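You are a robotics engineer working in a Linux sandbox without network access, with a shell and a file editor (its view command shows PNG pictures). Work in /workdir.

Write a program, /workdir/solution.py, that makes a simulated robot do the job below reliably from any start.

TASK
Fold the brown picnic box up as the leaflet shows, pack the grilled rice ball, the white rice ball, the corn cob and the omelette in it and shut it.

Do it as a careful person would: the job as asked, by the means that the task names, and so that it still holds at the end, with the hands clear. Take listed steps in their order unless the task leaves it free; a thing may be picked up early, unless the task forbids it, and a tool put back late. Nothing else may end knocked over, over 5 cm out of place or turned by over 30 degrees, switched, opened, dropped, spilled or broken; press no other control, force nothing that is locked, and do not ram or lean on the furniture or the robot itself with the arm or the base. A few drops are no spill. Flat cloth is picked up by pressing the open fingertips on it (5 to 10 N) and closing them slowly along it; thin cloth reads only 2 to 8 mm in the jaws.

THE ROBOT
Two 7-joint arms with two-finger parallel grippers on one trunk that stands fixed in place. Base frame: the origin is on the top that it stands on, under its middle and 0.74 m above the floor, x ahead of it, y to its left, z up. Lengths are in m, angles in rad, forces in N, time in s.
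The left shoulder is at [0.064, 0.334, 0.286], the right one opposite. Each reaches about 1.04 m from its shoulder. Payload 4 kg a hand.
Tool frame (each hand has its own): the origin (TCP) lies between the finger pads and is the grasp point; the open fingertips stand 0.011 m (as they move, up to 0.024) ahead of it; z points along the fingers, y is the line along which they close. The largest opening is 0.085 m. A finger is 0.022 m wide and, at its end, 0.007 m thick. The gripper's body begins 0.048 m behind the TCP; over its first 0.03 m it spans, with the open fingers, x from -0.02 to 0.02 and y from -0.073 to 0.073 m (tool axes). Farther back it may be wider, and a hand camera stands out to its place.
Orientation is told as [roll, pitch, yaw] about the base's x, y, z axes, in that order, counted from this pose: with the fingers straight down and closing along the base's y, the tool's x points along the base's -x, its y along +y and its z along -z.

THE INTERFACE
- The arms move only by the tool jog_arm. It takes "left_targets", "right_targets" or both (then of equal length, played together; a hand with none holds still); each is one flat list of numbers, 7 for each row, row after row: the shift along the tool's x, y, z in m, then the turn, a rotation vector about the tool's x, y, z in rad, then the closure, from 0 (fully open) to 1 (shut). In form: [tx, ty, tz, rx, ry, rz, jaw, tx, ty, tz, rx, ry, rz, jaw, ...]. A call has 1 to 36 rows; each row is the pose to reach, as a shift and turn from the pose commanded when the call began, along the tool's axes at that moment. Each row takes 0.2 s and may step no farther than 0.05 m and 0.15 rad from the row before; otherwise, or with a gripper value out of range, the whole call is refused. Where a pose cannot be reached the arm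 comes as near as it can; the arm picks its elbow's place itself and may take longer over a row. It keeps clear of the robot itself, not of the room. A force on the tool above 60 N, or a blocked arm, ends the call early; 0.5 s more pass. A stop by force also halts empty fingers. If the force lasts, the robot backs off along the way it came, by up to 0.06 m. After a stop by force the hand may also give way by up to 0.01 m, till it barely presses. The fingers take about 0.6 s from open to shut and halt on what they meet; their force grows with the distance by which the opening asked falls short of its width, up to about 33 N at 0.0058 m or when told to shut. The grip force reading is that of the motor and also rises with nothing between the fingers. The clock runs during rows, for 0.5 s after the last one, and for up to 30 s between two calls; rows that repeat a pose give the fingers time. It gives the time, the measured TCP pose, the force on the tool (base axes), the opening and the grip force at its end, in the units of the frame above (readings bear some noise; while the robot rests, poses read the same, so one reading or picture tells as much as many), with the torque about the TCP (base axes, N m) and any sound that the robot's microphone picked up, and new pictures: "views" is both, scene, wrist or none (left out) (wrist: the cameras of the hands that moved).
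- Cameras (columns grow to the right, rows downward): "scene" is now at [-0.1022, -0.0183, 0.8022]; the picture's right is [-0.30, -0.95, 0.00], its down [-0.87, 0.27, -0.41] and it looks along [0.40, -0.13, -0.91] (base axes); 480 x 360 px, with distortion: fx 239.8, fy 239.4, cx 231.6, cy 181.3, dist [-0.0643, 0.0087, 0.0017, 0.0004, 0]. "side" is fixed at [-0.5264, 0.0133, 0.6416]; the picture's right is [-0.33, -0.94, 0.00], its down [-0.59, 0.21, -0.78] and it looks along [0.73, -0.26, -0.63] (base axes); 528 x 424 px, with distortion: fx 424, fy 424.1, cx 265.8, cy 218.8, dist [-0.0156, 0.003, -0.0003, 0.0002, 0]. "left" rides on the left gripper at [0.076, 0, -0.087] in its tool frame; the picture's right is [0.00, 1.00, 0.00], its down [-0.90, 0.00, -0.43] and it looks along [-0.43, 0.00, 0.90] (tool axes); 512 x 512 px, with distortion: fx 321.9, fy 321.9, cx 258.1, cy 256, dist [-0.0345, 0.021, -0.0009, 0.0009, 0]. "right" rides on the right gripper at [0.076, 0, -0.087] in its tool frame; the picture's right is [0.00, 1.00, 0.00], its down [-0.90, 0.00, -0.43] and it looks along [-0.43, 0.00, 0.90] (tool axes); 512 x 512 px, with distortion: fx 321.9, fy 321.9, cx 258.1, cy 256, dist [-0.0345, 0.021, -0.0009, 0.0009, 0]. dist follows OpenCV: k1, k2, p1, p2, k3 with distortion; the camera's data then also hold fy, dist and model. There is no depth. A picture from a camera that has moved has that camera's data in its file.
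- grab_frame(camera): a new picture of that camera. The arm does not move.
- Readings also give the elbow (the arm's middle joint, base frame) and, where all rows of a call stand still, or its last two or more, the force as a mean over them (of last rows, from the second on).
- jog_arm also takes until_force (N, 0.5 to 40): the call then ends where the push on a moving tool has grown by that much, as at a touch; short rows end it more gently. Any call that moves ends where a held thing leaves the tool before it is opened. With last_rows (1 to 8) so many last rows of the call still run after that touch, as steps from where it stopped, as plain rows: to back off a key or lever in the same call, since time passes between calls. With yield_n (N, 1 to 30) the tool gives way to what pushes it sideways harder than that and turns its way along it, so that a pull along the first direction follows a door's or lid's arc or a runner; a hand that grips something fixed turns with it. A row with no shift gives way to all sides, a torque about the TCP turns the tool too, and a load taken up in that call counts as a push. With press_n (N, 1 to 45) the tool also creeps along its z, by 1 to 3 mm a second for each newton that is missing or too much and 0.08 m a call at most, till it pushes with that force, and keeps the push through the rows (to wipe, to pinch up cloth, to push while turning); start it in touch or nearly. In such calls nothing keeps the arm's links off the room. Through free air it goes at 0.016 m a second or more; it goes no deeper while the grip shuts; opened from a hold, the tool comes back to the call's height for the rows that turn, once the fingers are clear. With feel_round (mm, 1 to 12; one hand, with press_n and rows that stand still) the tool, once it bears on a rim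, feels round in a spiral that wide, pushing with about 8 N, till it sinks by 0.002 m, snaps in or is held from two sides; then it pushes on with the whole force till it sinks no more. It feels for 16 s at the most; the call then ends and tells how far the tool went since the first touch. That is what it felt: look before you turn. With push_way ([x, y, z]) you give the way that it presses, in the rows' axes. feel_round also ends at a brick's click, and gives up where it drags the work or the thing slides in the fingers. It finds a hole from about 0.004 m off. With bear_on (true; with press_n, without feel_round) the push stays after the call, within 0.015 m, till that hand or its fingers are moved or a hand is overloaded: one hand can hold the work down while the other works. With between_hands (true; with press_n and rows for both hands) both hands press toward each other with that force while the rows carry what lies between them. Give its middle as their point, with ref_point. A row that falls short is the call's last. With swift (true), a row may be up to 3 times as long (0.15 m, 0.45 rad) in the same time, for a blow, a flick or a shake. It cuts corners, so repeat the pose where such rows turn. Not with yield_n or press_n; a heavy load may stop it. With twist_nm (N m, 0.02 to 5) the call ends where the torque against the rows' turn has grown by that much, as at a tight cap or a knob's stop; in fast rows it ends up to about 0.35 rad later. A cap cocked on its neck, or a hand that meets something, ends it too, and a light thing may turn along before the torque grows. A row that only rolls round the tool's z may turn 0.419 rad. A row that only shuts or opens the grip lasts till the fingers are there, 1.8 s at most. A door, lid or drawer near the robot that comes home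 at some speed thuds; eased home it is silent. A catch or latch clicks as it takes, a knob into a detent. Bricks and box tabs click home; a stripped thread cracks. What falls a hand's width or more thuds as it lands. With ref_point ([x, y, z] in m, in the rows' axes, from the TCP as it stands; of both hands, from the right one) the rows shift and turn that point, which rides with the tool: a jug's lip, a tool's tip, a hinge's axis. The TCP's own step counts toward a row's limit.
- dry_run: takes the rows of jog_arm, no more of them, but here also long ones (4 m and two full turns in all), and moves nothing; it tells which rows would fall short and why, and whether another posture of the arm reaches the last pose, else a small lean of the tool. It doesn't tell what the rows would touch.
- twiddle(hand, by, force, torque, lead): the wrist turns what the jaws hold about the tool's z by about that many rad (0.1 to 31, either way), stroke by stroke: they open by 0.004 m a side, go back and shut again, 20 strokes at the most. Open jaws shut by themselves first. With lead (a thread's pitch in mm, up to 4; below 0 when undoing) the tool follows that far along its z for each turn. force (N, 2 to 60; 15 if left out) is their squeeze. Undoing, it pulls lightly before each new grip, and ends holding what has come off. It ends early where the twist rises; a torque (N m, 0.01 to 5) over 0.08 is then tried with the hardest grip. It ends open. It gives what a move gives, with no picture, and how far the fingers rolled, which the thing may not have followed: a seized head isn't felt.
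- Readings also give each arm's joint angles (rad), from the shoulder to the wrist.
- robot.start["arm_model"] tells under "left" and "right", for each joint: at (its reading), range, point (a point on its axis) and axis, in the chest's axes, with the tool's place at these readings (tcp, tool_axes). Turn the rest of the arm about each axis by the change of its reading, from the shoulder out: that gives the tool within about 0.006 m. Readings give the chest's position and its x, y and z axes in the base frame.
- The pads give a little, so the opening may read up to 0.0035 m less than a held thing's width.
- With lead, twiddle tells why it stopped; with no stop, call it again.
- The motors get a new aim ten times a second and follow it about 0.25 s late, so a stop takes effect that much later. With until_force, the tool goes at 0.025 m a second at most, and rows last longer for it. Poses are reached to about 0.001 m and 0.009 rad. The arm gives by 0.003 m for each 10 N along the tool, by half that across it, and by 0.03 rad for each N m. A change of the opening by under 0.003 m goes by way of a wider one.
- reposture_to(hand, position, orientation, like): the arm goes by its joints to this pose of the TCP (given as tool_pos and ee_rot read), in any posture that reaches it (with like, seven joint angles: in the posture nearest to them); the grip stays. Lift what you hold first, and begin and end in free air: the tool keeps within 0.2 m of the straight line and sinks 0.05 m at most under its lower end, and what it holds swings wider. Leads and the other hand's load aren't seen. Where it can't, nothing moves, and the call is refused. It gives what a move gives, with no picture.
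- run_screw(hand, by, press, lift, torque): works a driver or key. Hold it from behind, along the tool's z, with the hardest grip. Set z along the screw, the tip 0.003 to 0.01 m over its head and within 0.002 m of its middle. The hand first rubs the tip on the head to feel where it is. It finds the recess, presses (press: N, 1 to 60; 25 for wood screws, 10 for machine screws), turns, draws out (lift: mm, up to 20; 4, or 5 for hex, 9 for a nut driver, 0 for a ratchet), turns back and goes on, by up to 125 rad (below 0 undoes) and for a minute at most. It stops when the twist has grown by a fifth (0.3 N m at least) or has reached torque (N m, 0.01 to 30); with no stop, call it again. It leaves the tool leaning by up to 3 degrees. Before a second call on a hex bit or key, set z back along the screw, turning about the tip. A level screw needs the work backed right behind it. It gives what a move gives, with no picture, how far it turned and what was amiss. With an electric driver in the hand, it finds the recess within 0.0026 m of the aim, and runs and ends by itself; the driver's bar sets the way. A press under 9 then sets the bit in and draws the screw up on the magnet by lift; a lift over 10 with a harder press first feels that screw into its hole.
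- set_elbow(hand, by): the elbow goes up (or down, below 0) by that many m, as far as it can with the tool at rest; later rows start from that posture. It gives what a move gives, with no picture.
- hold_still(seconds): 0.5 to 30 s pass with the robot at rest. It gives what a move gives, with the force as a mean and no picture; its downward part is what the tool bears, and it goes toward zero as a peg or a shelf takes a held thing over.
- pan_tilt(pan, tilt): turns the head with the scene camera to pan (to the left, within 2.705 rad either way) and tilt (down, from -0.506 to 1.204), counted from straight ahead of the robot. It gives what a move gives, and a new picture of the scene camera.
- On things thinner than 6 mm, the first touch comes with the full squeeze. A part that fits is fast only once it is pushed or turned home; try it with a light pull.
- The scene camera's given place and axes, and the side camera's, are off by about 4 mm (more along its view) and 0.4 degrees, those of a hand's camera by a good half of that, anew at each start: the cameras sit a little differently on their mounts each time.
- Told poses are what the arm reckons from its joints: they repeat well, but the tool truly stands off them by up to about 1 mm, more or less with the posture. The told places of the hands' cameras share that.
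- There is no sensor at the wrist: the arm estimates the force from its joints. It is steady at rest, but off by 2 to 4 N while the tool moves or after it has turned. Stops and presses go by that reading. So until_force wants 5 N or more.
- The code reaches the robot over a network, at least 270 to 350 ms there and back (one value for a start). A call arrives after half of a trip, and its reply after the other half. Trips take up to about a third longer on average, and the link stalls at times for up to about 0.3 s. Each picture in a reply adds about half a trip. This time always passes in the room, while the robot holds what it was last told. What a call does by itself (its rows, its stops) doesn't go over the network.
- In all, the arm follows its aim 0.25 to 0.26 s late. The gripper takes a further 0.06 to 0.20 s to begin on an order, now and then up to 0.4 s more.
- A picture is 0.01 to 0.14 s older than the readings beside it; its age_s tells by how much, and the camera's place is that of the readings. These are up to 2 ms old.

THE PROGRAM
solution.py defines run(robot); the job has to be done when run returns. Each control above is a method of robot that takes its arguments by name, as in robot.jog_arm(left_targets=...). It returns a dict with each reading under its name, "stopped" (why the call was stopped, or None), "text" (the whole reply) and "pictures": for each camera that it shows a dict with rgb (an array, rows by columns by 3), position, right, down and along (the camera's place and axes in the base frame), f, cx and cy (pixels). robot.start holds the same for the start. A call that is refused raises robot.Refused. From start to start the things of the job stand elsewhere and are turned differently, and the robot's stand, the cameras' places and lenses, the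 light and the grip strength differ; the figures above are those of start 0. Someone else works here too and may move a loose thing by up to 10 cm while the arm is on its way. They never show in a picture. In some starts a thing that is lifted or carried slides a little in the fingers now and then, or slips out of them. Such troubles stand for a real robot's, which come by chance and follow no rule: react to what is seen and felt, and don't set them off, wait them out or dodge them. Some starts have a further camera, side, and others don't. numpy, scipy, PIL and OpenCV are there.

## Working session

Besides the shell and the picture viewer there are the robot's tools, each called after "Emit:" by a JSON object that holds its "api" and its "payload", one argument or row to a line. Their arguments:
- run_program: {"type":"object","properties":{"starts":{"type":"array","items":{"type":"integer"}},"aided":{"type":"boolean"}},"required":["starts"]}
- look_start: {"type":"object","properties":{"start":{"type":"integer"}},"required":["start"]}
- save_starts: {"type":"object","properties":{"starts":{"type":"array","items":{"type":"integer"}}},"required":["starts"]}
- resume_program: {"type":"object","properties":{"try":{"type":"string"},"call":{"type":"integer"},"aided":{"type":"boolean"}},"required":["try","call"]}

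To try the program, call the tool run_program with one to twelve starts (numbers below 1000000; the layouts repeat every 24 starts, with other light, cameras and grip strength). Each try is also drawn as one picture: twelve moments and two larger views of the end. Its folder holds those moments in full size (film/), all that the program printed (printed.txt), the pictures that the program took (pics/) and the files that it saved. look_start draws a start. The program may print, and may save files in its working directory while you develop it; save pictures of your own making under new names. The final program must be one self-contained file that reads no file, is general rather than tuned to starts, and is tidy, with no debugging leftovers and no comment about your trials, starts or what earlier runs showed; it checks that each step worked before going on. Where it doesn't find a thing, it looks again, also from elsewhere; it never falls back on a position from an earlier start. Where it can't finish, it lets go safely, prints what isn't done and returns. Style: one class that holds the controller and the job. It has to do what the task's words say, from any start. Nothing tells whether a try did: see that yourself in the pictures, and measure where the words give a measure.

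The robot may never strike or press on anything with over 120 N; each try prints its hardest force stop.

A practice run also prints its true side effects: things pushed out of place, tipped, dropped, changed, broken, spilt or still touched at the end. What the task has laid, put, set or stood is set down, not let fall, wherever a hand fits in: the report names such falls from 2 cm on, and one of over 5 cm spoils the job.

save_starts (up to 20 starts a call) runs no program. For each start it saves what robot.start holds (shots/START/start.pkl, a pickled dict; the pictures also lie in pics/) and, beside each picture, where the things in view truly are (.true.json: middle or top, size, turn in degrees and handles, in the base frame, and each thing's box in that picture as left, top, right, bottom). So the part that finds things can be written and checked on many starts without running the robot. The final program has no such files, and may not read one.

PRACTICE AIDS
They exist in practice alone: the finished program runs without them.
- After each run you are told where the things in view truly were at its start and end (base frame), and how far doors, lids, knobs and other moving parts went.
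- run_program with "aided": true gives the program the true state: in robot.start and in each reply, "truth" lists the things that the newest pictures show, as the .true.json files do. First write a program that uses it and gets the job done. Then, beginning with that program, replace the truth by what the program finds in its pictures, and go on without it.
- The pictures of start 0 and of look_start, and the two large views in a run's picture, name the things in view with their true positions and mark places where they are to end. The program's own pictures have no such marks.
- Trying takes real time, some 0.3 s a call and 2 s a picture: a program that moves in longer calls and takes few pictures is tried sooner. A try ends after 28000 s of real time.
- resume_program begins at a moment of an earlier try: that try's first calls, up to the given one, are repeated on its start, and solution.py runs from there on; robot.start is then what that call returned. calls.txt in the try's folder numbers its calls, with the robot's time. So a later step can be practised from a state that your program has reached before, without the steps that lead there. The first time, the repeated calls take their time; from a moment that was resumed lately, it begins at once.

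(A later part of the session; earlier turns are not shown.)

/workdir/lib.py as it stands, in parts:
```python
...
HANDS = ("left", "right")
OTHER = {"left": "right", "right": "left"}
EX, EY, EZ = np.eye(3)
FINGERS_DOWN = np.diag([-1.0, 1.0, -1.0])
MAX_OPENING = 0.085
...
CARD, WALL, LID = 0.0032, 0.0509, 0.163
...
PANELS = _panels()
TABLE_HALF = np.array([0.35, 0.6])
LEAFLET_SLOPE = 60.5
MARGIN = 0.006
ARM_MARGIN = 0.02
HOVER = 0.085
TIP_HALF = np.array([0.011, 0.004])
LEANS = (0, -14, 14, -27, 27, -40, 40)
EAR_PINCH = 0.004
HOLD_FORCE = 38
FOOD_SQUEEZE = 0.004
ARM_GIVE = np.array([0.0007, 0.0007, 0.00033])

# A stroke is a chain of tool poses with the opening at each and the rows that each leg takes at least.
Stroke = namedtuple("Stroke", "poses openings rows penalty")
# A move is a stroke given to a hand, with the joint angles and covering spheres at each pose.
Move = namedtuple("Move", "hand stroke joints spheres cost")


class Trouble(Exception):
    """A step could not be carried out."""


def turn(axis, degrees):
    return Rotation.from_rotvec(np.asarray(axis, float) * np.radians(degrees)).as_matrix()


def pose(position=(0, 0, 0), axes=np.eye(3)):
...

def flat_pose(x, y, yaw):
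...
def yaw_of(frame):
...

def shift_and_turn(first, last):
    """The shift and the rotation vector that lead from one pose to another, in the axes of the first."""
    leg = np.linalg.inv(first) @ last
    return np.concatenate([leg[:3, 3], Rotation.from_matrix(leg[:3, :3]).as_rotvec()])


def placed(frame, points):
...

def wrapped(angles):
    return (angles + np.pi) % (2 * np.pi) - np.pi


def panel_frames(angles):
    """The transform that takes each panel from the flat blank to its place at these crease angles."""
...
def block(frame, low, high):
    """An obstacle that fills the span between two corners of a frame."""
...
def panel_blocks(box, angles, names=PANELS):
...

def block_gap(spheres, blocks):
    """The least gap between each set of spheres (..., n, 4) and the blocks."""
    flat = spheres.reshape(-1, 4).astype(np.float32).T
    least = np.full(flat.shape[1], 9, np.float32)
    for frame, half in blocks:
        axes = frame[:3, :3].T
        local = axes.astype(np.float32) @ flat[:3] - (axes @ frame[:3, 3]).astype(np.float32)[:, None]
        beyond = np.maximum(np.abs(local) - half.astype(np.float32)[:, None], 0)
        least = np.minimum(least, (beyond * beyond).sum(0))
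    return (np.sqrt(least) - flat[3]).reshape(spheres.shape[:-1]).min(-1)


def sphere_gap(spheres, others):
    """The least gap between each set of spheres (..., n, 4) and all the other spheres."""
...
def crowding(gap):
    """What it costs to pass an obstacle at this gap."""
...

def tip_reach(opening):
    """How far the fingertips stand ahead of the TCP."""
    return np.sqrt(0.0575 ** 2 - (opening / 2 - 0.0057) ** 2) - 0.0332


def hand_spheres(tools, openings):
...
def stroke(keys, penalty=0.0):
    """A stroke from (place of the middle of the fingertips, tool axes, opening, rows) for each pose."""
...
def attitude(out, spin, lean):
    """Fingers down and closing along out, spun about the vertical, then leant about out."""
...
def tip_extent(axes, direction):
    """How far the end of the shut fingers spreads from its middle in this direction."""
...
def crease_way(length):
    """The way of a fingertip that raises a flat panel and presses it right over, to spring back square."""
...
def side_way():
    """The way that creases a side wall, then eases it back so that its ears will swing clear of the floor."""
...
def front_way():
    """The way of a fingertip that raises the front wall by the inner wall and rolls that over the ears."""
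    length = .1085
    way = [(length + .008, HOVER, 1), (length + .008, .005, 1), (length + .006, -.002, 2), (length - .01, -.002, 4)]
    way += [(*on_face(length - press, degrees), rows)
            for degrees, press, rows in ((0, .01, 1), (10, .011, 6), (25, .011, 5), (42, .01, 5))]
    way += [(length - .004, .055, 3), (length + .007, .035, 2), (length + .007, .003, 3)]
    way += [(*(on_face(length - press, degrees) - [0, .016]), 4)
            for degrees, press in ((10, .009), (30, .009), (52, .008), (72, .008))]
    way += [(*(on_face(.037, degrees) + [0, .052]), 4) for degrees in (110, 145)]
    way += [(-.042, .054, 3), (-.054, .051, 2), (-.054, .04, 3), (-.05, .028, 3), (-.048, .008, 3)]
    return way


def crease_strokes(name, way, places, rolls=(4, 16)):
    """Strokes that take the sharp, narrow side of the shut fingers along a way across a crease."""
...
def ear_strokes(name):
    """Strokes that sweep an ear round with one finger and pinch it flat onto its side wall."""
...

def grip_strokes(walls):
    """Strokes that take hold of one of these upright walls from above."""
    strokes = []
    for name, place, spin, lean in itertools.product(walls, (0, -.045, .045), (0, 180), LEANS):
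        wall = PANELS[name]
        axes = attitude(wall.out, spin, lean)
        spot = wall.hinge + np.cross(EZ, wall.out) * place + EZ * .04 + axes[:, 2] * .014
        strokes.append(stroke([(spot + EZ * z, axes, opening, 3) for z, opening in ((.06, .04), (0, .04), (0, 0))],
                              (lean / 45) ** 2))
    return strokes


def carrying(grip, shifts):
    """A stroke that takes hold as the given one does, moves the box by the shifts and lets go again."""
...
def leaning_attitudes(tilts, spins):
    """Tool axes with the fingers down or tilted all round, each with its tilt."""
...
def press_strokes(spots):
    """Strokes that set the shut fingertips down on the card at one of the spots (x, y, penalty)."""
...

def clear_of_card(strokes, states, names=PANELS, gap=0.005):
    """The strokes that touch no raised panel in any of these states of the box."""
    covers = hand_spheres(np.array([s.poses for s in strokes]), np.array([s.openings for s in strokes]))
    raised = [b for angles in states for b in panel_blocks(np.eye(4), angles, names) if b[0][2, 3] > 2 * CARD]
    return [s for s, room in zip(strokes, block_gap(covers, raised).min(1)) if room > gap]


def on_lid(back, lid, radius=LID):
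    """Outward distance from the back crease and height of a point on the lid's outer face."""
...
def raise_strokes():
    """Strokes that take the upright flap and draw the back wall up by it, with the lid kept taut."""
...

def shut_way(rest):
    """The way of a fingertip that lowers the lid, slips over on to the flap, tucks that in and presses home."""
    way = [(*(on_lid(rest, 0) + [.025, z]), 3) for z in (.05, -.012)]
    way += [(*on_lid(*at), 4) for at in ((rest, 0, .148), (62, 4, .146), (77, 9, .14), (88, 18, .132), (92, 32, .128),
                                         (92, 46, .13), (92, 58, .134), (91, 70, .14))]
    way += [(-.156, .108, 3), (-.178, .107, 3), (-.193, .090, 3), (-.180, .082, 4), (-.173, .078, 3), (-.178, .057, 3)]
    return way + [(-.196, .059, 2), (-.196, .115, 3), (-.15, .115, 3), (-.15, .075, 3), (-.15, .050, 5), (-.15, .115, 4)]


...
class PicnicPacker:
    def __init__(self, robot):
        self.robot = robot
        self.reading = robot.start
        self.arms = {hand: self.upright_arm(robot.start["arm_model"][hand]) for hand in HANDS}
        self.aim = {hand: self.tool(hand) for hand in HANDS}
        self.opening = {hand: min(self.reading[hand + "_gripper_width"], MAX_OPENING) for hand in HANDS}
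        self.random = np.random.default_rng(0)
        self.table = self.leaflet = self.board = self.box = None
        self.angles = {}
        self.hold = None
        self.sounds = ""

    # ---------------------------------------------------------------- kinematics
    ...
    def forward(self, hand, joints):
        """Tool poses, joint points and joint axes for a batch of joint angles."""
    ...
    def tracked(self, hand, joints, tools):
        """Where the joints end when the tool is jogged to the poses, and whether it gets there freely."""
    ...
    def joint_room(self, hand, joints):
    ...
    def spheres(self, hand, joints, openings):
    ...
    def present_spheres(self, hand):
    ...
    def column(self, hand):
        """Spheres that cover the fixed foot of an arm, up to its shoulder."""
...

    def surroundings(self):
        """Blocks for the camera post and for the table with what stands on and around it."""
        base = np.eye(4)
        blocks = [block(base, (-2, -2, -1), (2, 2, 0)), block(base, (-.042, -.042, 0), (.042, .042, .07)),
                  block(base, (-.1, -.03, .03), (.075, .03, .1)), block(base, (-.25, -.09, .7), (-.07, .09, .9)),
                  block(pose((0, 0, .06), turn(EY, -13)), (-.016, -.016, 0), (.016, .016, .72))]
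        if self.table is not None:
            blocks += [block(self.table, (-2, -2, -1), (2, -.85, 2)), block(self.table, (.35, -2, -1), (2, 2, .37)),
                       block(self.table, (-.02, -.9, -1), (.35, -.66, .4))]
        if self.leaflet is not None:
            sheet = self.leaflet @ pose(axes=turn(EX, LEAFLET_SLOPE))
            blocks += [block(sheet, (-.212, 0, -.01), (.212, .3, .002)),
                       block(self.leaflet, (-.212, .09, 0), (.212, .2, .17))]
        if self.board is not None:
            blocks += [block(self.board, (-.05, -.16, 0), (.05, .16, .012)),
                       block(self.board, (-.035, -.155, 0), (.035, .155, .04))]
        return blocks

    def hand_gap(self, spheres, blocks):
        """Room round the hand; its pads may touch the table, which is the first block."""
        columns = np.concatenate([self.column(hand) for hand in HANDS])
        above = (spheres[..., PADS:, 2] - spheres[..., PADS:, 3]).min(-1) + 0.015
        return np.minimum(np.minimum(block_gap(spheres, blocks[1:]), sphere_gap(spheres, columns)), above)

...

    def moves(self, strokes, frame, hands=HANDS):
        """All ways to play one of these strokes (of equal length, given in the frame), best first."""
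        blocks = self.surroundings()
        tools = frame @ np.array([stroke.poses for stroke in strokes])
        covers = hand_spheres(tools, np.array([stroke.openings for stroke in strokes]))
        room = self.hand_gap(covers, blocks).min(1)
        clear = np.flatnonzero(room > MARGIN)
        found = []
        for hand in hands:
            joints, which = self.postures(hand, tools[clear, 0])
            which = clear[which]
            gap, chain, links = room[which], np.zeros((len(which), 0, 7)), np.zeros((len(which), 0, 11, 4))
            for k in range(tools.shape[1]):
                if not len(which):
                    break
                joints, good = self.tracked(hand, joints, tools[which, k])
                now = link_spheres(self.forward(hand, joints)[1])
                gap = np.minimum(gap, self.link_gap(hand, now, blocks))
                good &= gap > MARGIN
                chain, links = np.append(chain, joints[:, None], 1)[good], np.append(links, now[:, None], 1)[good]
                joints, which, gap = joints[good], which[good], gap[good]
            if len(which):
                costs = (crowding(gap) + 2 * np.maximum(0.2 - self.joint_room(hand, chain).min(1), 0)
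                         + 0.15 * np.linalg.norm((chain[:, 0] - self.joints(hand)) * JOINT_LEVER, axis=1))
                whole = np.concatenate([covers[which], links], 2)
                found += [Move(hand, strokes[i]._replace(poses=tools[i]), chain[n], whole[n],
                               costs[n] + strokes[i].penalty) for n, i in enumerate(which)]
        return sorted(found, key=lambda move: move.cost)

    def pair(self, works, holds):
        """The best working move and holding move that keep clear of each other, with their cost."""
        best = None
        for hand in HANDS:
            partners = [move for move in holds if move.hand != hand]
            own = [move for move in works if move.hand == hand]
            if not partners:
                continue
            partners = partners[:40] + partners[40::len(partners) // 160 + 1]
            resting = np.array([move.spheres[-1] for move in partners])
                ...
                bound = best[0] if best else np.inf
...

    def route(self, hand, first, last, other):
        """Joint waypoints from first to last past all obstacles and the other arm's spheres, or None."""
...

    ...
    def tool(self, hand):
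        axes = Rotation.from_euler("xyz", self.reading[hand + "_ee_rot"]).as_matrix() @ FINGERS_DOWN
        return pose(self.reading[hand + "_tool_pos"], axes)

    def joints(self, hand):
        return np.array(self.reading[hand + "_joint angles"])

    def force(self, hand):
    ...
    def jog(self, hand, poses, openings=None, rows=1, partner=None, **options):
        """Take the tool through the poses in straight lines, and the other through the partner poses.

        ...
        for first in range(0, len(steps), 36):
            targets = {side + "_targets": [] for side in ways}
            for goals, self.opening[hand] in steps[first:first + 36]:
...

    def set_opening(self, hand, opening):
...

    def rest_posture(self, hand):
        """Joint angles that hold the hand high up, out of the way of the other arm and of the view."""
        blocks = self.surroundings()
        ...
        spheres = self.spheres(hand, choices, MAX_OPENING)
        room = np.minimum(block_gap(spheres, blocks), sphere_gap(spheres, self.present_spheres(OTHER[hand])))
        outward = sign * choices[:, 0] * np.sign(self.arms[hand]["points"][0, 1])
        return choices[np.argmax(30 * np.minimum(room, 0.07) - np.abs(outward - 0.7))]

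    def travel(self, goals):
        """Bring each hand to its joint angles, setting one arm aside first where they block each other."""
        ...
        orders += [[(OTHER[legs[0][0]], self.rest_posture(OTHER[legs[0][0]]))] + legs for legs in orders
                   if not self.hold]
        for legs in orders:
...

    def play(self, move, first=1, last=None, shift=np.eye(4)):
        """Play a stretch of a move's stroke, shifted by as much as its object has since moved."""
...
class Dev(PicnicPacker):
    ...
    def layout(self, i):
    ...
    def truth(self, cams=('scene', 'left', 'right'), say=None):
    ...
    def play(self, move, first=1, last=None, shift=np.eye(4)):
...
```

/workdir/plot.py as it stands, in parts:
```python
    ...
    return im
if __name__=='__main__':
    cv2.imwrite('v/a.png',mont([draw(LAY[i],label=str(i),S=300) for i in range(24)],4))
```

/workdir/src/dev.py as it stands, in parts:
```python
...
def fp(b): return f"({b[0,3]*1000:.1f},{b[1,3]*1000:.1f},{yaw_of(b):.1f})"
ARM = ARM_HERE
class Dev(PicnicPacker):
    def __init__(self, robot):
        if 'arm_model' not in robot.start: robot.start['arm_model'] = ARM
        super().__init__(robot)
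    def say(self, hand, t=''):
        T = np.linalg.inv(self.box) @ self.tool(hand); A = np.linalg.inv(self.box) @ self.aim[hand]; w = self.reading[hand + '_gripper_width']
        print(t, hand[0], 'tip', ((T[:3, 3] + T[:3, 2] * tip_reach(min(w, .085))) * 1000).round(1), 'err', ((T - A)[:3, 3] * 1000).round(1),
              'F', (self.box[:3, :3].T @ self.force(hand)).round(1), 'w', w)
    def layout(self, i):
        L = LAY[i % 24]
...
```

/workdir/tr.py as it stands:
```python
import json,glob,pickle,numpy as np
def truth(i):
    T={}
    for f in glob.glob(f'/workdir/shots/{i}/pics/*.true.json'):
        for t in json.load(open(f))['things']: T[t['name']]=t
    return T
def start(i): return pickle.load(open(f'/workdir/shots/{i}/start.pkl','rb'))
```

```bash
cd /workdir; cp -r src src_old; python3 - <<'E'
import re
p='src/a_head.py'; s=open(p).read()
s=s.replace('''ARM_GIVE = np.array([0.0007, 0.0007, 0.00033])
''','''ARM_GIVE = np.array([0.0007, 0.0007, 0.00033])
CARRY_HEIGHT = 0.082
EASY_COST = 1.5
MAX_SETBACKS = 4

SIDES = ("right side", "left side")
EARS = ("right front ear", "left front ear", "right back ear", "left back ear")
FOODS = ("grilled rice ball", "white rice ball", "corn cob", "omelette")
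# The stages come in this order; the steps within a stage may come in any.
STAGES = (SIDES, EARS, ("front",), ("right wing", "left wing", "flap"), ("back",), FOODS, ("lid",))
SLOTS = np.array([[x, y, CARD] for y in (.037, -.033) for x in (-.038, .038)])
''')
s=s.replace('''Move = namedtuple("Move", "hand stroke joints spheres cost")
''','''Move = namedtuple("Move", "hand stroke joints spheres cost")
# A recipe has the strokes that fold a panel and those that hold the box meanwhile, the states that the card
# passes through, the direction in which the hands should be in line, and the pose from which both are at work.
Recipe = namedtuple("Recipe", "works holds states along joined")
Plan = namedtuple("Plan", "cost work hold")
# A food's frame lies under its middle; the outline is given in that frame.
Food = namedtuple("Food", "frame outline height")
''')
s=s.replace('''def shift_and_turn(''','''def place_of(frame):
    return np.array([*frame[:2, 3], yaw_of(frame)])


def shift_and_turn(''')
s=s.replace('''def wrapped(angles):
    return (angles + np.pi) % (2 * np.pi) - np.pi
''','''def wrapped(degrees):
    return (degrees + 180) % 360 - 180
''')
s=s.replace('''def block_gap(''','''def food_block(food, frame=np.eye(4)):
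    middle, size, yaw = cv2.minAreaRect(food.outline.astype(np.float32))
    return frame @ food.frame @ pose((*middle, food.height / 2), turn(EZ, yaw)), np.array([*size, food.height]) / 2


def along_outline(outline, spacing):
    """Evenly spread points of an outline."""
    return np.concatenate([np.linspace(a, b, int(np.linalg.norm(b - a) / spacing) + 1, endpoint=False)
                           for a, b in zip(outline, np.roll(outline, -1, 0))])


def card_points(states):
    """Points on the edges of all panels in these states of the box."""
    return np.unique(np.concatenate([placed(frame, along_outline(PANELS[name].outline, .03)) for angles in states
                                     for name, frame in panel_frames(angles).items()]).round(3), axis=0)


def block_gap(''')
open(p,'w').write(s)

p='src/b_strokes.py'; s=open(p).read()
s=s.replace('''    """The way of a fingertip that raises the front wall by the inner wall and rolls that over the ears."""''','''    """The way of a fingertip that raises the front wall by the inner wall and rolls that over the ears.

    It then pushes the inner wall home and presses on the ridge, so that the tabs take in their slots.
    """''')
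s=s.replace('''(-.048, .008, 3)]
    return way
''','''(-.048, .008, 3)]
    return way + [(-.008, .008, 8), (-.056, .01, 4), (-.056, .075, 3), (-.021, .075, 2), (-.021, .05, 4), (-.021, HOVER, 3)]
''')
s=s.replace('''        spot = wall.hinge + np.cross(EZ, wall.out) * place + EZ * .04 + axes[:, 2] * .014
''','''        middle = wall.hinge - wall.out * (.0034 if name == "front" else 0)
        spot = middle + np.cross(EZ, wall.out) * place + EZ * .04 + axes[:, 2] * .014
''')
s=s.replace('''def grip_strokes(walls):''','''def grip_strokes(walls, penalty=0.0):''').replace('''((.06, .04), (0, .04), (0, 0))],
                              (lean / 45) ** 2))''','''((.06, .04), (0, .04), (0, 0))],
                              penalty + (lean / 45) ** 2))''')
s=s.replace('''def clear_of_card(strokes, states, names=PANELS, gap=0.005):
    """The strokes that touch no raised panel in any of these states of the box."""
''','''def clear_of_card(strokes, states, but=(), gap=0.005):
    """The strokes that touch no raised panel but those named, in any of these states of the box."""
    names = [name for name in PANELS if name not in but]
''')
s=s[:s.index('def shut_way(')]+'''def shut_way(back, lid):
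    """The way of a fingertip that lowers the lid from these angles, then goes round it and tucks the flap in."""
    way = [(*(on_lid(back, lid) + [.025, z]), 3) for z in (.05, -.012 if back + lid < 100 else .012)]
    way += [(*on_lid(*(at if sum(at[:2]) > back + lid else (back, lid, .148))), 4)
            for at in ((0, 0), (62, 4, .146), (77, 9, .14), (88, 18, .132), (92, 32, .128), (92, 46, .13),
                       (92, 58, .134), (91, 70, .14))]
    return way + [(-.14, .125, 3), (-.205, .125, 3), (-.205, .075, 4), (-.175, .075, 5), (-.177, .058, 5),
                  (-.195, .061, 3), (-.2, .125, 3)]


def lid_strokes():
    """Strokes that take over the lowered lid with the shut fingertips and press it home."""
    way = [(90, 69, .045), (90, 69, 0), (94, 77, 0), (95, 85, -.004)]
    strokes = []
    for (axes, tilt), x in itertools.product(leaning_attitudes((18, 33, 48), range(0, 360, 45)), (0, -.04, .04)):
        if axes[1, 2] < 0.01:
            keys = [(np.array([x, *on_lid(back, lid, .06)]) + EY * PANELS["back"].hinge[1] + EZ * lift
                     - turn(EX, back + lid)[:, 2] * tip_extent(axes, turn(EX, back + lid)[:, 2]), axes, 0, 4)
                    for back, lid, lift in way]
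            strokes.append(stroke(keys, (tilt / 65) ** 2 + 4 * abs(x)))
    return strokes


def recipe(name, angles):
    """How to fold this panel of a box that stands at these crease angles."""
    s = -1 if name.startswith("left") else 1
    along, touched = np.cross(EZ, PANELS[name].out), [name]
    if name == "lid":
        works = crease_strokes("back", shut_way(angles["back"], angles.get("lid", 0)), (0,), (0,))
        states = [{**angles, "back": 90, "lid": lid} for lid in (0, 45, 90)]
        return Recipe(works, lid_strokes(), [{**angles, "back": 60}] + states, 0 * along, 9)
    if name == "back":
        holds = [grip for wall in SIDES + ("front",) for grip in wall_grips(wall, angles, 0 if wall == "front" else .7)]
        states = [{**angles, "back": back, "flap": flap} for back, flap in ((18, 90), (60, 50), (90, 20), (35, 60))]
        holds = clear_of_card(holds, states[2:3], but=SIDES + EARS + ("front", "ridge", "inner"))
        return Recipe(raise_strokes(), holds, states, 0 * along, 0)
    if name in SIDES:
        touched += [ear for ear in EARS if PANELS[ear].parent == name]
        works = crease_strokes(name, side_way(), (0, -.035, .035, -.065, .065))
        spots = [(s * x, y, 0) for x in (-.055, -.01) for y in (-.07, -.035, 0, .035, .07)]
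        passing = [{name: 45}, {name: 100}, {name: 140}, {**dict.fromkeys(touched, -43), name: 84}]
    elif name in EARS:
        touched, along = [name, PANELS[name].parent], 0 * along
        works = ear_strokes(name)
        spots = [(s * x, y, 0) for x in (-.035, .01) for y in (-.17, -.115, -.04, .04, .115, .19)]
        passing = [{name: 0}, {name: 45}, {name: 135}, dict.fromkeys(touched, 90)]
    elif name == "front":
        touched = EARS[:2]
        works = crease_strokes(name, front_way(), (0, -.015, .015), (16,))
        spots = [(x, y, 0) for x in (-.03, -.015, 0, .015, .03) for y in (.04, .055, .07)]
        passing = [{name: 30}, {name: 60}, {name: 100, "ridge": 30, "inner": 30}, {name: 90, "ridge": 90, "inner": 90}]
    elif name == "flap":
        works = crease_strokes(name, crease_way(.0425), (0, -.02, .02))
        spots = [(x, y, 0) for x in (-.02, 0, .02) for y in (.15, .19, .225)]
        passing = [{name: 45}, {name: 170}, {name: 103}]
    else:
        works = crease_strokes(name, crease_way(.043), (0, -.028, .028))
        spots = [(s * x, y, 0) for x in (-.06, -.035, -.01) for y in (.18, .205, .233, .261)]
        passing = [{name: 45}, {name: 170}, {name: 103}]
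    states = [{**angles, **state} for state in passing]
    return Recipe(clear_of_card(works, [angles], touched), clear_of_card(press_strokes(spots), [angles] + states),
                  states, along, 0)


def wall_grips(wall, angles, penalty=0.0):
    """The grips on a wall that keep clear of the rest of the box."""
    parts = ("front", "ridge", "inner") + EARS[:2] if wall == "front" else (wall,)
    return clear_of_card(grip_strokes([wall], penalty), [angles], parts)


def food_grips(food, lean):
    """Strokes in a food's frame that close on it where it is narrowest, so that it will not turn in the jaws."""
    ways = np.arange(0, 360, 3)
    spread = food.outline @ [np.cos(np.radians(ways)), np.sin(np.radians(ways))]
    widths = np.ptp(spread, axis=0)
    steady = widths < np.minimum(ndimage.minimum_filter1d(widths, 17, mode="wrap") + .0012, widths.min() + .006)
    taken = []
    for i in np.argsort(widths):
        if steady[i] and all(abs(wrapped(ways[i] - ways[k])) > 28 for k in taken):
            taken.append(i)
    strokes = []
    for i in taken:
        way = turn(EZ, ways[i])[:, 0]
        axes, wide = attitude(way, 0, lean), min(widths[i] + .022, MAX_OPENING)
        spot = (way * (spread[:, i].max() - widths[i] / 2) + axes[:, 2] * [.009, .009, 0]
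                + EZ * max(.008, .004 + tip_extent(axes, EZ)))
        strokes.append(stroke([(spot + EZ * .09, axes, wide, 1), (spot, axes, wide, 5),
                               (spot, axes, widths[i] - FOOD_SQUEEZE, 4)], (lean / 40) ** 2))
    return strokes


def packing(grip, start, goal, bulge):
    """A stroke that takes a food with this grip from its start to the goal, on a way that bulges sideways."""
    first, leg = place_of(start), place_of(goal) - place_of(start)
    leg[2] = wrapped(leg[2])
    aside = np.cross(EZ, leg * [1, 1, 0]) * bulge
    lift = pose(EZ * (CARRY_HEIGHT - .008))
    carried = [lift @ flat_pose(*(first + share * leg + np.sin(np.pi * share) * aside)) for share in np.linspace(0, 1, 8)]
    held, loose = grip.openings[-1], grip.openings[-1] + FOOD_SQUEEZE + .009
    frames = np.array(carried + [pose(EZ * .015) @ goal, goal, goal, pose(EZ * .09) @ goal])
    return Stroke(np.concatenate([start @ grip.poses, frames @ grip.poses[-1]]),
                  np.concatenate([grip.openings, [held] * 10, [loose] * 2]),
                  np.concatenate([grip.rows, [5] + [2] * 7 + [4, 3, 3, 4]]),
                  grip.penalty + abs(bulge) + abs(leg[2]) / 500)


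'''
open(p,'w').write(s)

p='src/c_ctrl.py'; s=open(p).read()
s=s.replace('''        self.angles = {}
''','''        self.angles = {}
        self.foods, self.packed = {}, {}
        self.pending = [name for stage in STAGES for name in stage]
''')
a=s.index('    def surroundings(self):'); b=s.index('    def hand_gap(')
s=s[:a]+'''    def columns(self):
        return np.concatenate([self.column(hand) for hand in HANDS])

    def loose_things(self, with_board=True):
        """Blocks for the leaflet, and for the board and the foods that are not yet packed."""
        blocks = []
        if self.leaflet is not None:
            sheet = self.leaflet @ pose(axes=turn(EX, LEAFLET_SLOPE))
            blocks += [block(sheet, (-.212, 0, -.01), (.212, .3, .002)),
                       block(self.leaflet, (-.212, .09, 0), (.212, .2, .17))]
        if with_board and self.board is not None:
            blocks += [block(self.board, (-.05, -.16, 0), (.05, .16, .012))] + [*map(food_block, self.foods.values())]
        return blocks

    def surroundings(self, with_board=True):
        """Blocks for the table top, the camera post, the furniture round the table and what stands on it."""
        blocks = [block(np.eye(4), (-2, -2, -1), (2, 2, 0))] + post_blocks()
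        if self.table is not None:
            blocks += [block(self.table, (-2, -2, -1), (2, -.85, 2)), block(self.table, (.35, -2, -1), (2, 2, .37)),
                       block(self.table, (-.02, -.9, -1), (.35, -.66, .4))]
        return blocks + self.loose_things(with_board)

    def box_room(self, places, points):
        """Room round these points of the card with the box at each place (x, y, yaw); it must be on the table."""
        def spheres_at(local):
            spun = (local[:, 0] + 1j * local[:, 1]) * np.exp(1j * np.radians(places[..., 2:]))
            return np.stack(np.broadcast_arrays(spun.real + places[..., :1], spun.imag + places[..., 1:2],
                                                local[:, 2], CARD / 2), -1)

        raised = spheres_at(np.concatenate([points[points[:, 2] > 2 * CARD], [3 * EZ]]))
        feet = spheres_at(np.array([[x, y, 0] for x in (-.075, .075) for y in (-.08, .26)]))
        inside = (TABLE_HALF - np.abs(placed(np.linalg.inv(self.table), feet[..., :3])[..., :2])).min((-1, -2))
        return np.min([block_gap(spheres_at(points), self.loose_things()), block_gap(raised, post_blocks()),
                       sphere_gap(raised, self.columns()), inside], axis=0)

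'''+s[b:]
s=s.replace('''        columns = np.concatenate([self.column(hand) for hand in HANDS])
        above''','''        above''').replace('sphere_gap(spheres, columns)), above)','sphere_gap(spheres, self.columns())), above)')
s=s.replace('''    def moves(self, strokes, frame, hands=HANDS):''','''    def moves(self, strokes, frame, hands=HANDS, with_board=True):''').replace('''best first."""
        blocks = self.surroundings()
''','''best first."""
        if not strokes:
            return []
        blocks = self.surroundings(with_board)
''')
a=s.index('    def pair('); b=s.index('    def route(')
s=s[:a]+'''    def pair(self, works, holds, along, joined):
        """The best plan from one hand's working moves and the other's holding moves, or None.

        The hands should be in line along the given direction. Where the holder joins in late, the forces
        are slight and the arms may come closer.
        """
        best, margin = None, ARM_MARGIN / 2 if joined else ARM_MARGIN
        holds = holds[:40] + holds[40::len(holds) // 200 + 1]
        resting = np.array([move.spheres[-1] for move in holds])
        spots = np.array([move.stroke.poses[-1][:3, 3] for move in holds])
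        for work in works[:10] + works[10::len(works) // 25 + 1]:
            bound = best.cost if best else np.inf
            askew = np.abs((spots - work.stroke.poses[1][:3, 3]) @ along)
            costs = work.cost + np.array([move.cost for move in holds]) + (askew / 0.04) ** 2
            alive = np.flatnonzero((costs < bound) & (askew < 0.045))
            gaps = np.full(len(alive), 1.0)
            for k in sorted(range(joined, len(work.spheres)), key=lambda k: (k % 4, -k)):
                gaps = np.minimum(gaps, sphere_gap(resting[alive], work.spheres[k]))
                keep = (gaps > margin) & (costs[alive] + crowding(gaps) < bound)
                alive, gaps = alive[keep], gaps[keep]
            totals = costs[alive] + crowding(gaps)
            for n in np.argsort(totals):
                if sphere_gap(holds[alive[n]].spheres, work.spheres[[joined, -1]]).min() > margin:
                    best = Plan(totals[n], work, holds[alive[n]])
                    break
        return best

'''+s[b:]
s=s.replace('''    def rest_posture(self, hand):
        """Joint angles that hold the hand high up, out of the way of the other arm and of the view."""''','''    def rest_posture(self, hand, *others):
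        """Joint angles that hold the hand high up, out of the view and clear of the other arm and these spheres."""
        others = np.concatenate([spheres.reshape(-1, 4) for spheres in (self.present_spheres(OTHER[hand]), *others)])''')
s=s.replace('sphere_gap(spheres, self.present_spheres(OTHER[hand])))\n        outward','sphere_gap(spheres, others))\n        outward')
open(p,'w').write(s+'\n')

p='src/a_head.py'; s=open(p).read()
s=s.replace('''def food_block(''','''def post_blocks():
    """The post that carries the scene camera, with its foot and its head."""
    base = np.eye(4)
    return [block(base, (-.042, -.042, 0), (.042, .042, .07)), block(base, (-.1, -.03, .03), (.075, .03, .1)),
            block(base, (-.25, -.09, .7), (-.07, .09, .9)),
            block(pose((0, 0, .06), turn(EY, -13)), (-.016, -.016, 0), (.016, .016, .72))]


def food_block(''')
s=s.replace("ARM_MARGIN = 0.02\n","ARM_MARGIN = 0.02\nBOX_MARGIN = 0.015\n")
open(p,'w').write(s)
E
cat > src/e_job.py <<'E'
    # ---------------------------------------------------------------- choosing the next step

    def fold_plan(self, how, box):
        """The best way to follow a recipe with the box in this place, or None."""
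        if self.box_room(place_of(box), how.swept) < 0:
            return None
        works, plans = self.moves(how.works, box), []
        for hand in HANDS:
            own = [move for move in works if move.hand == hand]
            sample = [how.holds[i] for i in self.random.permutation(len(how.holds))[:500]]
            holds = own and self.moves(sample, box, [OTHER[hand]])
            if holds:
                plans.append(self.pair(own, holds, box[:3, :3] @ how.along, how.joined))
        return min(filter(None, plans), key=lambda plan: plan.cost, default=None)

    def pack_plan(self, name, box):
        """The best way to take a food to a free corner of the box in this place, or None."""
        food = self.foods[name]
        others = ([food_block(other) for key, other in self.foods.items() if key != name]
                  + [food_block(other, box) for other in self.packed.values()]
                  + panel_blocks(box, self.angles, list(PANELS)[1:]))
        goals = np.array([box @ pose(slot, turn(EZ, yaw)) for slot in SLOTS for yaw in range(0, 360, 30) if all(
            np.linalg.norm(other.frame[:3, 3] - slot) > .055 for other in self.packed.values())])
        best = None
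        for lean in LEANS if len(goals) else ():
            if best and best.cost < (lean / 40) ** 2 + 0.3:
                break
            strokes = []
            for grip in food_grips(food, lean):
                taking = block_gap(hand_spheres(food.frame @ grip.poses[1], grip.openings[1]), others)
                if taking > 0 and self.moves([grip], food.frame, with_board=False):
                    leaving = block_gap(hand_spheres(goals @ grip.poses[2], grip.openings[2] + .013), others)
                    tight = 60 * (max(.012 - taking, 0) + np.maximum(.008 - leaving, 0))
                    strokes += [packing(grip._replace(penalty=grip.penalty + tight[i]), food.frame, goals[i], bulge)
                                for i in np.argsort(tight + self.random.random(len(goals)) / 5)[:8] if leaving[i] > 0
                                for bulge in (0, -.25, .25, -.55, .55)]
            strokes = [s for s in strokes if block_gap(hand_spheres(s.poses[3:11], s.openings[3]), others).min() > .012]
            for move in self.moves(strokes, np.eye(4), with_board=False)[:1]:
                if not best or move.cost < best.cost:
                    best = Plan(move.cost, move, None)
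        return best

    def plans(self, recipes, box):
        """The plans for those of the steps that can be done with the box in this place."""
        plans = {name: self.fold_plan(how, box) if how else self.pack_plan(name, box) for name, how in recipes.items()}
        return {name: plan for name, plan in plans.items() if plan}

    def choose(self, names):
        """The easiest of these steps and its plan; the box is first shifted if that makes them easier."""
        recipes = {name: None if name in FOODS else recipe(name, self.angles) for name in names}
        plans = self.plans(recipes, self.box)
        for shifts in range(4):
            if any(plan.cost < EASY_COST + shifts for plan in plans.values()):
                break
            way = self.way_to_better_place(recipes, worth(plans))
            if way is None:
                break
            self.shift_box(way)
            plans = self.plans(recipes, self.box)
        if not plans:
            raise Trouble("the hands cannot get at the " + " or the ".join(names))
        return min(plans.items(), key=lambda item: item[1].cost)

    # ---------------------------------------------------------------- shifting the box

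    def ways_for_box(self):
        """Chains of places (x, y, yaw) along which the box can slide, the shorter ones first."""
        here, points = place_of(self.box), card_points([self.angles])
        scale = np.array([1, 1, 0.003])
        # A flat blank can only be dragged, which does not turn it.
        spread = [.06, .06, 18 if self.walls() else 0]
        room = min(self.box_room(here, points), BOX_MARGIN)
        ways = {(0, 0, 0): (0, here[None])}
        for _ in range(8):
            known = list(ways.values())
            parents = [known[i] for i in self.random.integers(len(known), size=400)]
            firsts = np.array([way[-1] for _, way in parents])
            legs = self.random.normal(size=firsts.shape) * spread * self.random.uniform(.3, 1, (len(firsts), 1))
            lines = np.linspace(firsts, firsts + legs, 9, axis=1)[:, 1:]
            need = np.minimum(room - .002 + 0.15 * np.linalg.norm((lines - here) * scale, axis=-1), BOX_MARGIN)
            for i in np.flatnonzero((self.box_room(lines, points) > need).all(1)):
                length = parents[i][0] + np.linalg.norm(legs[i] * scale)
                cell = tuple(np.round((lines[i, -1] - here) * scale / .022))
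                if length < ways.get(cell, [np.inf])[0]:
                    ways[cell] = length, np.concatenate([parents[i][1], lines[i, 1::2]])
        return sorted(list(ways.values())[1:], key=lambda way: way[0] * self.random.random())

    def way_to_better_place(self, recipes, present_worth):
        """The places along which to shift the box so that the steps become easier, or None."""
        found = []
        for count, (length, way) in enumerate(self.ways_for_box()):
            if count > 40 and len(found) >= 8 or count > 160 and (found or present_worth):
                break
            gain = worth(self.plans(recipes, flat_pose(*way[-1]))) - present_worth - 0.3
            if gain > 0 and self.can_shift(way):
                found.append((gain - length, way))
        return max(found, key=lambda item: item[0])[1] if found else None

    def walls(self):
        """The walls by which the box can be held."""
        return [name for name in SIDES + ("front",) if name not in self.pending]

    def shifting_move(self, way):
        """A move that takes the box as far along the way as one grip can, and the rest of the way."""
        grips = [grip for wall in self.walls() for grip in wall_grips(wall, self.angles)]
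        grips = grips or clear_of_card(press_strokes([(0, .015, 0)]), [self.angles])
        box = flat_pose(*way[0])
        shifts = [np.linalg.inv(box) @ flat_pose(*place) for place in way[1:]]
        while shifts:
            moves = self.moves([carrying(grip, shifts) for grip in grips], box)
            if moves:
                return moves[0], way[len(shifts):]
            shifts = shifts[:len(shifts) * 2 // 3]
        return None, way

    def can_shift(self, way):
        move, rest = self.shifting_move(way)
        return move is not None and (len(rest) == 1 or self.can_shift(rest))

    def shift_box(self, way):
        """Slide the box along the way, by a wall or, while it is flat, under a fingertip."""
        while len(way) > 1:
            move, way = self.shifting_move(np.concatenate([[place_near(self.box, way[0])], way[1:]]))
            if move is None:
                return
            shift = self.approach(Plan(0, move, None))
            if self.walls():
                self.play(move, last=-2, shift=shift)
                self.set_opening(move.hand, move.stroke.openings[-1])
            else:
                unloaded = self.force(move.hand)
                self.play(move, last=2, shift=shift)
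                self.bear_on(move.hand, -EZ * DRAG_FORCE, unloaded)
                shift = self.aim[move.hand] @ np.linalg.inv(move.stroke.poses[1])
                self.play(move, first=2, last=-2, shift=shift)
            self.play(move, first=-1, shift=shift)
            self.box = flat_pose(*way[0])
            self.measure_box()

    # ---------------------------------------------------------------- the steps

    def approach(self, plan):
        """Bring the hands to the start of a plan, and tell by how much the box stands off its planned place."""
        moves = list(filter(None, (plan.hold, plan.work)))
        goals = {move.hand: move.joints[0] for move in moves}
        idle = OTHER[plan.work.hand]
        if not plan.hold:
            goals = {idle: self.rest_posture(idle, plan.work.spheres), **goals}
        for move in moves:
            self.set_opening(move.hand, move.stroke.openings[0])
        self.travel(goals)
        planned = self.box
        self.measure_box()
        if np.abs((place_near(self.box, place_of(planned)) - place_of(planned)) / [.008, .008, 3]).max() > 1:
            raise Trouble("the box is not where it was")
        return self.box @ np.linalg.inv(planned)

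    def press_down(self, hand, force):
        """Press the fingertips, which touch the card, down with about this force."""
        for _ in range(4):
            missing = force - self.force(hand)[2]
            if abs(missing) < 0.12 * force:
                return
            self.jog(hand, [pose(-EZ * missing * ARM_GIVE[2]) @ self.aim[hand]] * 2, rows=2)

    def bear_on(self, hand, push, unloaded):
        """Make the fingertips, which touch the card, push on it with about this force vector."""
        axes = self.aim[hand][:3, :3]
        for _ in range(4):
            missing = push + self.force(hand) - unloaded
            if np.linalg.norm(missing) < 4:
                return
            self.jog(hand, [pose(axes @ (ARM_GIVE * (missing @ axes))) @ self.aim[hand]] * 2, rows=2)

    def hold_down(self, hold, shift):
        unloaded = self.force(hold.hand)
        self.holder = hold.hand
        self.play(hold, shift=shift)
        self.bear_on(hold.hand, -EZ * HOLD_FORCE, unloaded)

    def crease(self, plan, shift):
        """Fold a panel right over and keep it pressed there till the crease has set."""
        self.hold_down(plan.hold, shift)
        self.play(plan.work, last=16, shift=shift)
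        self.press_down(plan.work.hand, CREASE_FORCE)
        self.reading = self.robot.hold_still(seconds=DWELL)
        self.play(plan.work, first=16, shift=shift)

    def turn_ear(self, plan, shift):
        self.hold_down(plan.hold, shift)
        self.play(plan.work, shift=shift)

    def roll_front(self, plan, shift):
        self.hold_down(plan.hold, shift)
        held_at = self.tool(self.holder)[:3, 3]
        self.play(plan.work, last=-3, shift=shift)
        # Pushing the inner wall home drags the box a little, and the holding finger with it.
        shift = pose((self.tool(self.holder)[:3, 3] - held_at) * [1, 1, 0]) @ shift
        self.play(plan.work, first=-3, last=-1, shift=shift)
        self.press_down(plan.work.hand, TAB_FORCE)
        self.play(plan.work, first=-1, shift=shift)

    def raise_back(self, plan, shift):
        self.holder = plan.hold.hand
        self.play(plan.hold, shift=shift)
        self.play(plan.work, last=10, shift=shift)
        self.reading = self.robot.hold_still(seconds=DWELL)
        self.play(plan.work, first=10, last=-2, shift=shift)
        self.set_opening(plan.work.hand, plan.work.stroke.openings[-1])
        self.play(plan.work, first=-1, shift=shift)

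    def shut_lid(self, plan, shift):
        work, hold = plan.work, plan.hold
        self.play(work, last=10, shift=shift)
        self.set_opening(hold.hand, 0)
        self.holder = work.hand
        self.travel({hold.hand: hold.joints[0]})
        self.play(hold, last=2, shift=shift)
        self.holder = hold.hand
        self.play(work, first=10, last=14, shift=shift)
        self.jog(work.hand, [shift @ work.stroke.poses[14]], rows=5, partner=[shift @ hold.stroke.poses[2]])
        self.jog(work.hand, [shift @ work.stroke.poses[15]], rows=5, partner=[shift @ hold.stroke.poses[3]])
        self.play(work, first=16, shift=shift)
        self.reading = self.robot.hold_still(seconds=2 * DWELL)

    def lift(self, hand):
        """Let go of what the hand pinches or presses on, and raise it clear."""
        if self.reading[hand + "_gripper_width"] > max(self.opening[hand], 0) + 0.0005 or self.pinching[hand]:
            self.set_opening(hand, min(self.opening[hand] + .04, MAX_OPENING))
        rise = max(HOVER + .04 - self.aim[hand][2, 3], .05)
        self.jog(hand, [pose(EZ * height) @ self.aim[hand] for height in (0.012, rise)], rows=3)

    def let_go(self):
        if self.holder:
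            hand, self.holder = self.holder, None
            self.lift(hand)

    def fold(self, name, plan):
        """Fold a panel as planned and see that it stays."""
        result = recipe(name, self.angles).result
        action = {"front": self.roll_front, "back": self.raise_back, "lid": self.shut_lid,
                  **dict.fromkeys(EARS, self.turn_ear)}.get(name, self.crease)
        shift = self.approach(plan._replace(hold=None) if name == "lid" else plan)
        action(plan, shift)
        self.set_opening(self.holder, plan.hold.stroke.openings[0])
        self.let_go()
        self.check_fold(name, result)

    def pack(self, name, plan):
        """Take a food from where it lies and set it down in the box."""
        self.approach(plan)
        move = plan.work
        self.play(move, last=3)
        self.play(move, first=3, last=-3)
        self.jog(move.hand, move.stroke.poses[-3:-2], until_force=7)
        self.set_opening(move.hand, move.stroke.openings[-1])
        self.play(move, first=-1)
        food = self.foods.pop(name)
        carried = move.stroke.poses[-2] @ np.linalg.inv(move.stroke.poses[2])
        self.packed[name] = food._replace(frame=np.linalg.inv(self.box) @ carried @ food.frame)

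    def work_through(self, stage):
        setbacks = 0
        while names := [name for name in stage if name in self.pending]:
            try:
                name, plan = self.choose(names)
                (self.pack if name in FOODS else self.fold)(name, plan)
                self.pending.remove(name)
                setbacks = 0
            except Trouble as trouble:
                setbacks += 1
                if setbacks > MAX_SETBACKS:
                    raise
                print(f"Trying again: {trouble}.")
                self.recover()

    def do_job(self):
        try:
            self.survey()
            for stage in STAGES:
                self.work_through(stage)
        except Trouble as trouble:
            print(f"Stopped: {trouble}. Not done: {', '.join(self.pending)}.")
        self.withdraw()
E
python3 - <<'E'
p='/workdir/src/a_head.py'; s=open(p).read()
s=s.replace('HOLD_FORCE = 38\n','HOLD_FORCE, CREASE_FORCE, TAB_FORCE, DRAG_FORCE = 38, 28, 18, 10\nDWELL = 6\n')
s=s.replace('''# A recipe has the strokes that fold a panel and those that hold the box meanwhile, the states that the card
# passes through, the direction in which the hands should be in line, and the pose from which both are at work.
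Recipe = namedtuple("Recipe", "works holds states along joined")''','''# A recipe has the strokes that fold a panel and those that hold the box meanwhile, the points that the card sweeps,
# the crease angles that result, the direction in which the hands should be in line and the pose where the holder joins.
Recipe = namedtuple("Recipe", "works holds swept result along joined")''')
s=s.replace('''def shift_and_turn(''','''def place_near(frame, place):
    """The place of a frame, with its yaw counted within half a turn of that of another place."""
    return np.array([*frame[:2, 3], place[2] + wrapped(yaw_of(frame) - place[2])])


def shift_and_turn(''',1)
s=s.replace('''def tip_reach(''','''def worth(plans):
    """How good a place of the box is, given the plans that it allows."""
    return sum(max(4 - plan.cost, 1) for plan in plans.values())


def tip_reach(''',1)
open(p,'w').write(s)
p='/workdir/src/b_strokes.py'; s=open(p).read()
s=s.replace('''        states = [{**angles, "back": 90, "lid": lid} for lid in (0, 45, 90)]
        return Recipe(works, lid_strokes(), [{**angles, "back": 60}] + states, 0 * along, 9)''','''        states = [{**angles, "back": back, "lid": lid, "flap": 88} for back, lid in ((60, 0), (90, 0), (90, 45), (90, 90))]
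        return Recipe(works, lid_strokes(), swept(states), states[-1], 0 * along, 9)''')
s=s.replace('return Recipe(raise_strokes(), holds, states, 0 * along, 0)','return Recipe(raise_strokes(), holds, swept(states), states[-1], 0 * along, 0)')
s=s.replace('                  states, along, 0)','                  swept(states), states[-1], along, 0)')
s=s.replace('''def recipe(''','''def swept(states):
    """The points of the card that are off the table in these states."""
    points = card_points(states)
    return points[points[:, 2] > 2 * CARD]


def recipe(''')
open(p,'w').write(s)
p='/workdir/src/c_ctrl.py'; s=open(p).read()
s=s.replace('self.hold = None','self.holder = None').replace('if not self.hold]','if not self.holder]')
open(p,'w').write(s)
p='/workdir/src/e_job.py'; s=open(p).read()
s=s.replace('''        """Let go of what the hand pinches or presses on, and raise it clear."""
        if self.reading[hand + "_gripper_width"] > max(self.opening[hand], 0) + 0.0005 or self.pinching[hand]:
            self.set_opening(hand, min(self.opening[hand] + .04, MAX_OPENING))
''','''        """Ease the hand off what it presses on, and raise it clear."""
''')
open(p,'w').write(s)
E
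cat > sim.py <<'E'
"""offline kinematic run of the whole job: sim.py first last [seed]"""
from lib import *
import lib,sys
from tr import start,truth
class Fake:
    Refused=ZeroDivisionError
    def __init__(s,i): s.start=dict(start(i)); s.r=dict(s.start); s.calls=0
    def put(s,h,q):
        T=s.d.forward(h,q[None])[0][0]
        s.r=dict(s.r); s.r.update({h+'_joint angles':q,h+'_tool_pos':T[:3,3],h+'_ee_rot':Rotation.from_matrix(T[:3,:3]@FINGERS_DOWN).as_euler('xyz'),'stopped':None,'text':''})
    def reposture_to(s,hand,like,**k): s.calls+=1; s.put(hand,np.array(like)); return s.r
    def hold_still(s,**k): s.calls+=1; return s.r
    def jog_arm(s,**k):
        s.calls+=1
        for h in HANDS:
            if h+'_targets' in k:
                q=np.array(s.r[h+'_joint angles'])[None]
                for row in np.reshape(k[h+'_targets'],(-1,7)):
                    q,ok=s.d.tracked(h,q,(s.d.aim[h]@pose(row[:3],Rotation.from_rotvec(row[3:6]).as_matrix()))[None])
                    if s.d.joint_room(h,q)[0]<-.04: s.d.log.append('LIMIT'); break
                s.put(h,q[0])
        return s.r
class Sim(Dev):
    def survey(s):
        s.layout(s.i); T=truth(s.i)
        for k,n in enumerate(FOODS):
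            s.foods[n]=true_food(n,T[n]) if n in T else true_food(n,{'centre':placed(s.board,(0,(-.12,.04,-.04,.12)[k],0)),'yaw':yaw_of(s.board)+(30,-8,0,6)[k],'foot_top_z':(.012,.038)})
    def measure_box(s): pass
    def bear_on(s,*a): pass
    def press_down(s,*a): pass
    def check_fold(s,name,result):
        s.angles=result; s.box=flat_pose(*(place_of(s.box)+s.random.normal(size=3)*[.003,.003,.7]))
    def recover(s): s.log.append('RECOVER'); s.let_go()
    def withdraw(s): pass
    def choose(s,names):
        n,p=PicnicPacker.choose(s,names); s.log.append(f"{''.join(w[0] for w in n.split()) if ' ' in n else n[:4]}:{p.work.hand[0]}{p.cost:.1f}"); s.trace.append((n,place_of(s.box),dict(s.angles))); return n,p
    def shift_box(s,way): s.log.append('>'); PicnicPacker.shift_box(s,way)
    fold=PicnicPacker.fold; pack=PicnicPacker.pack
    def look_at_food(s,name,hand): return True
    def check_packed(s,*a): pass
    def check_grip(s,*a): pass
def make(i,seed=0):
    r=Fake(i); d=r.d=Sim(r); d.i=i; d.log=[]; d.trace=[]; d.random=np.random.default_rng(seed); return d
if __name__=='__main__':
  for i in eval(sys.argv[1]):
    t=time.time(); d=make(i,int(sys.argv[2]) if len(sys.argv)>2 else 0); d.do_job()
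    print(i,' '.join(d.log),'| calls',d.robot.calls,'t',round(time.time()-t),flush=True)
    pickle.dump(d.trace,open(f'v/trace{i}.pkl','wb'))
E
python3 - <<'E'
p='/workdir/src/dev.py'; s=open(p).read()
s=s.replace("ARM = ARM_HERE\n",'''ARM = ARM_HERE
def true_food(name, t):
    a = np.radians(np.arange(0, 360, 10)); ring = np.stack([np.cos(a), np.sin(a)], 1)
    if 'rice' in name:
        o = np.concatenate([ring * .0095 + .0208 * np.array([np.cos(b), np.sin(b)]) for b in np.radians([90, 210, 330])])
        o = cv2.convexHull(o.astype(np.float32))[:, 0].astype(float)
    elif 'corn' in name: o = ring * .0235
    else: o = np.array([[-1, -1], [1, -1], [1, 1], [-1, 1]]) * [.026, .017]
    return Food(pose((*t['centre'][:2], t['foot_top_z'][0]), turn(EZ, t['yaw'])), o, t['foot_top_z'][1] - t['foot_top_z'][0])
''')
open(p,'w').write(s)
E
grep -n "6.5\|0065" runs/042_start5/solution.py | cut -c1-220; ./mk; sed -i 's/^MAX_SETBACKS = 4/MAX_SETBACKS = 1/' lib.py; export OMP_NUM_THREADS=1 OPENBLAS_NUM_THREADS=1; timeout 550 python3 sim.py "[5]" & timeout 550 python3 sim.py "[3]"; wait
```

```text
57:                 [(90, -143), (126, -143), (136.5, -120), (136.5, -83.3), (90, -83.3)]),
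59:                 [(90, 83.3), (136.5, 83.3), (136.5, 120), (126, 141.5), (90, 141.5)]),
807:LAY = {0: {'table': (0.1732, -0.0247, 45), 'box': (0.175, -0.199, 53.0), 'board': (0.395, -0.363, 130.0), 'leaflet': (0.2294, 0.0014, -48.0)}, 1: {'table': (0.244, -0.0955, 45), 'box': (0.177, -0.175, 64.0), 'board':
831:ARM = {'left': {'at': [0.68242, 0.83427, -0.01606, 0.54734, 0.01257, 1.75859, 2.45254], 'range': [[-3.05433, 3.05433], [-2.19911, 2.19911], [-3.05433, 3.05433], [0.03491, 2.53073], [-3.05433, 3.05433], [-2.04204, 2.0
Trying again: the hands cannot get at the front.
Stopped: the hands cannot get at the front. Not done: front, right wing, left wing, flap, back, grilled rice ball, white rice ball, corn cob, omelette, lid.
3 > ls:r0.6 > > > rs:r2.5 rfe:l1.0 lfe:l1.4 rbe:r1.3 > lbe:r0.7 RECOVER | calls 137 t 53
5 ls:r0.5 rs:l0.9 rbe:l0.1 lfe:r0.1 rfe:r0.2 lbe:r0.8 > fron:r1.1 flap:l0.9 > rw:l0.9 lw:r1.1 > back:l0.5 grb:r0.3 cc:r0.3 wrb:r0.4 omel:r0.5 lid:r1.0 | calls 208 t 54
```

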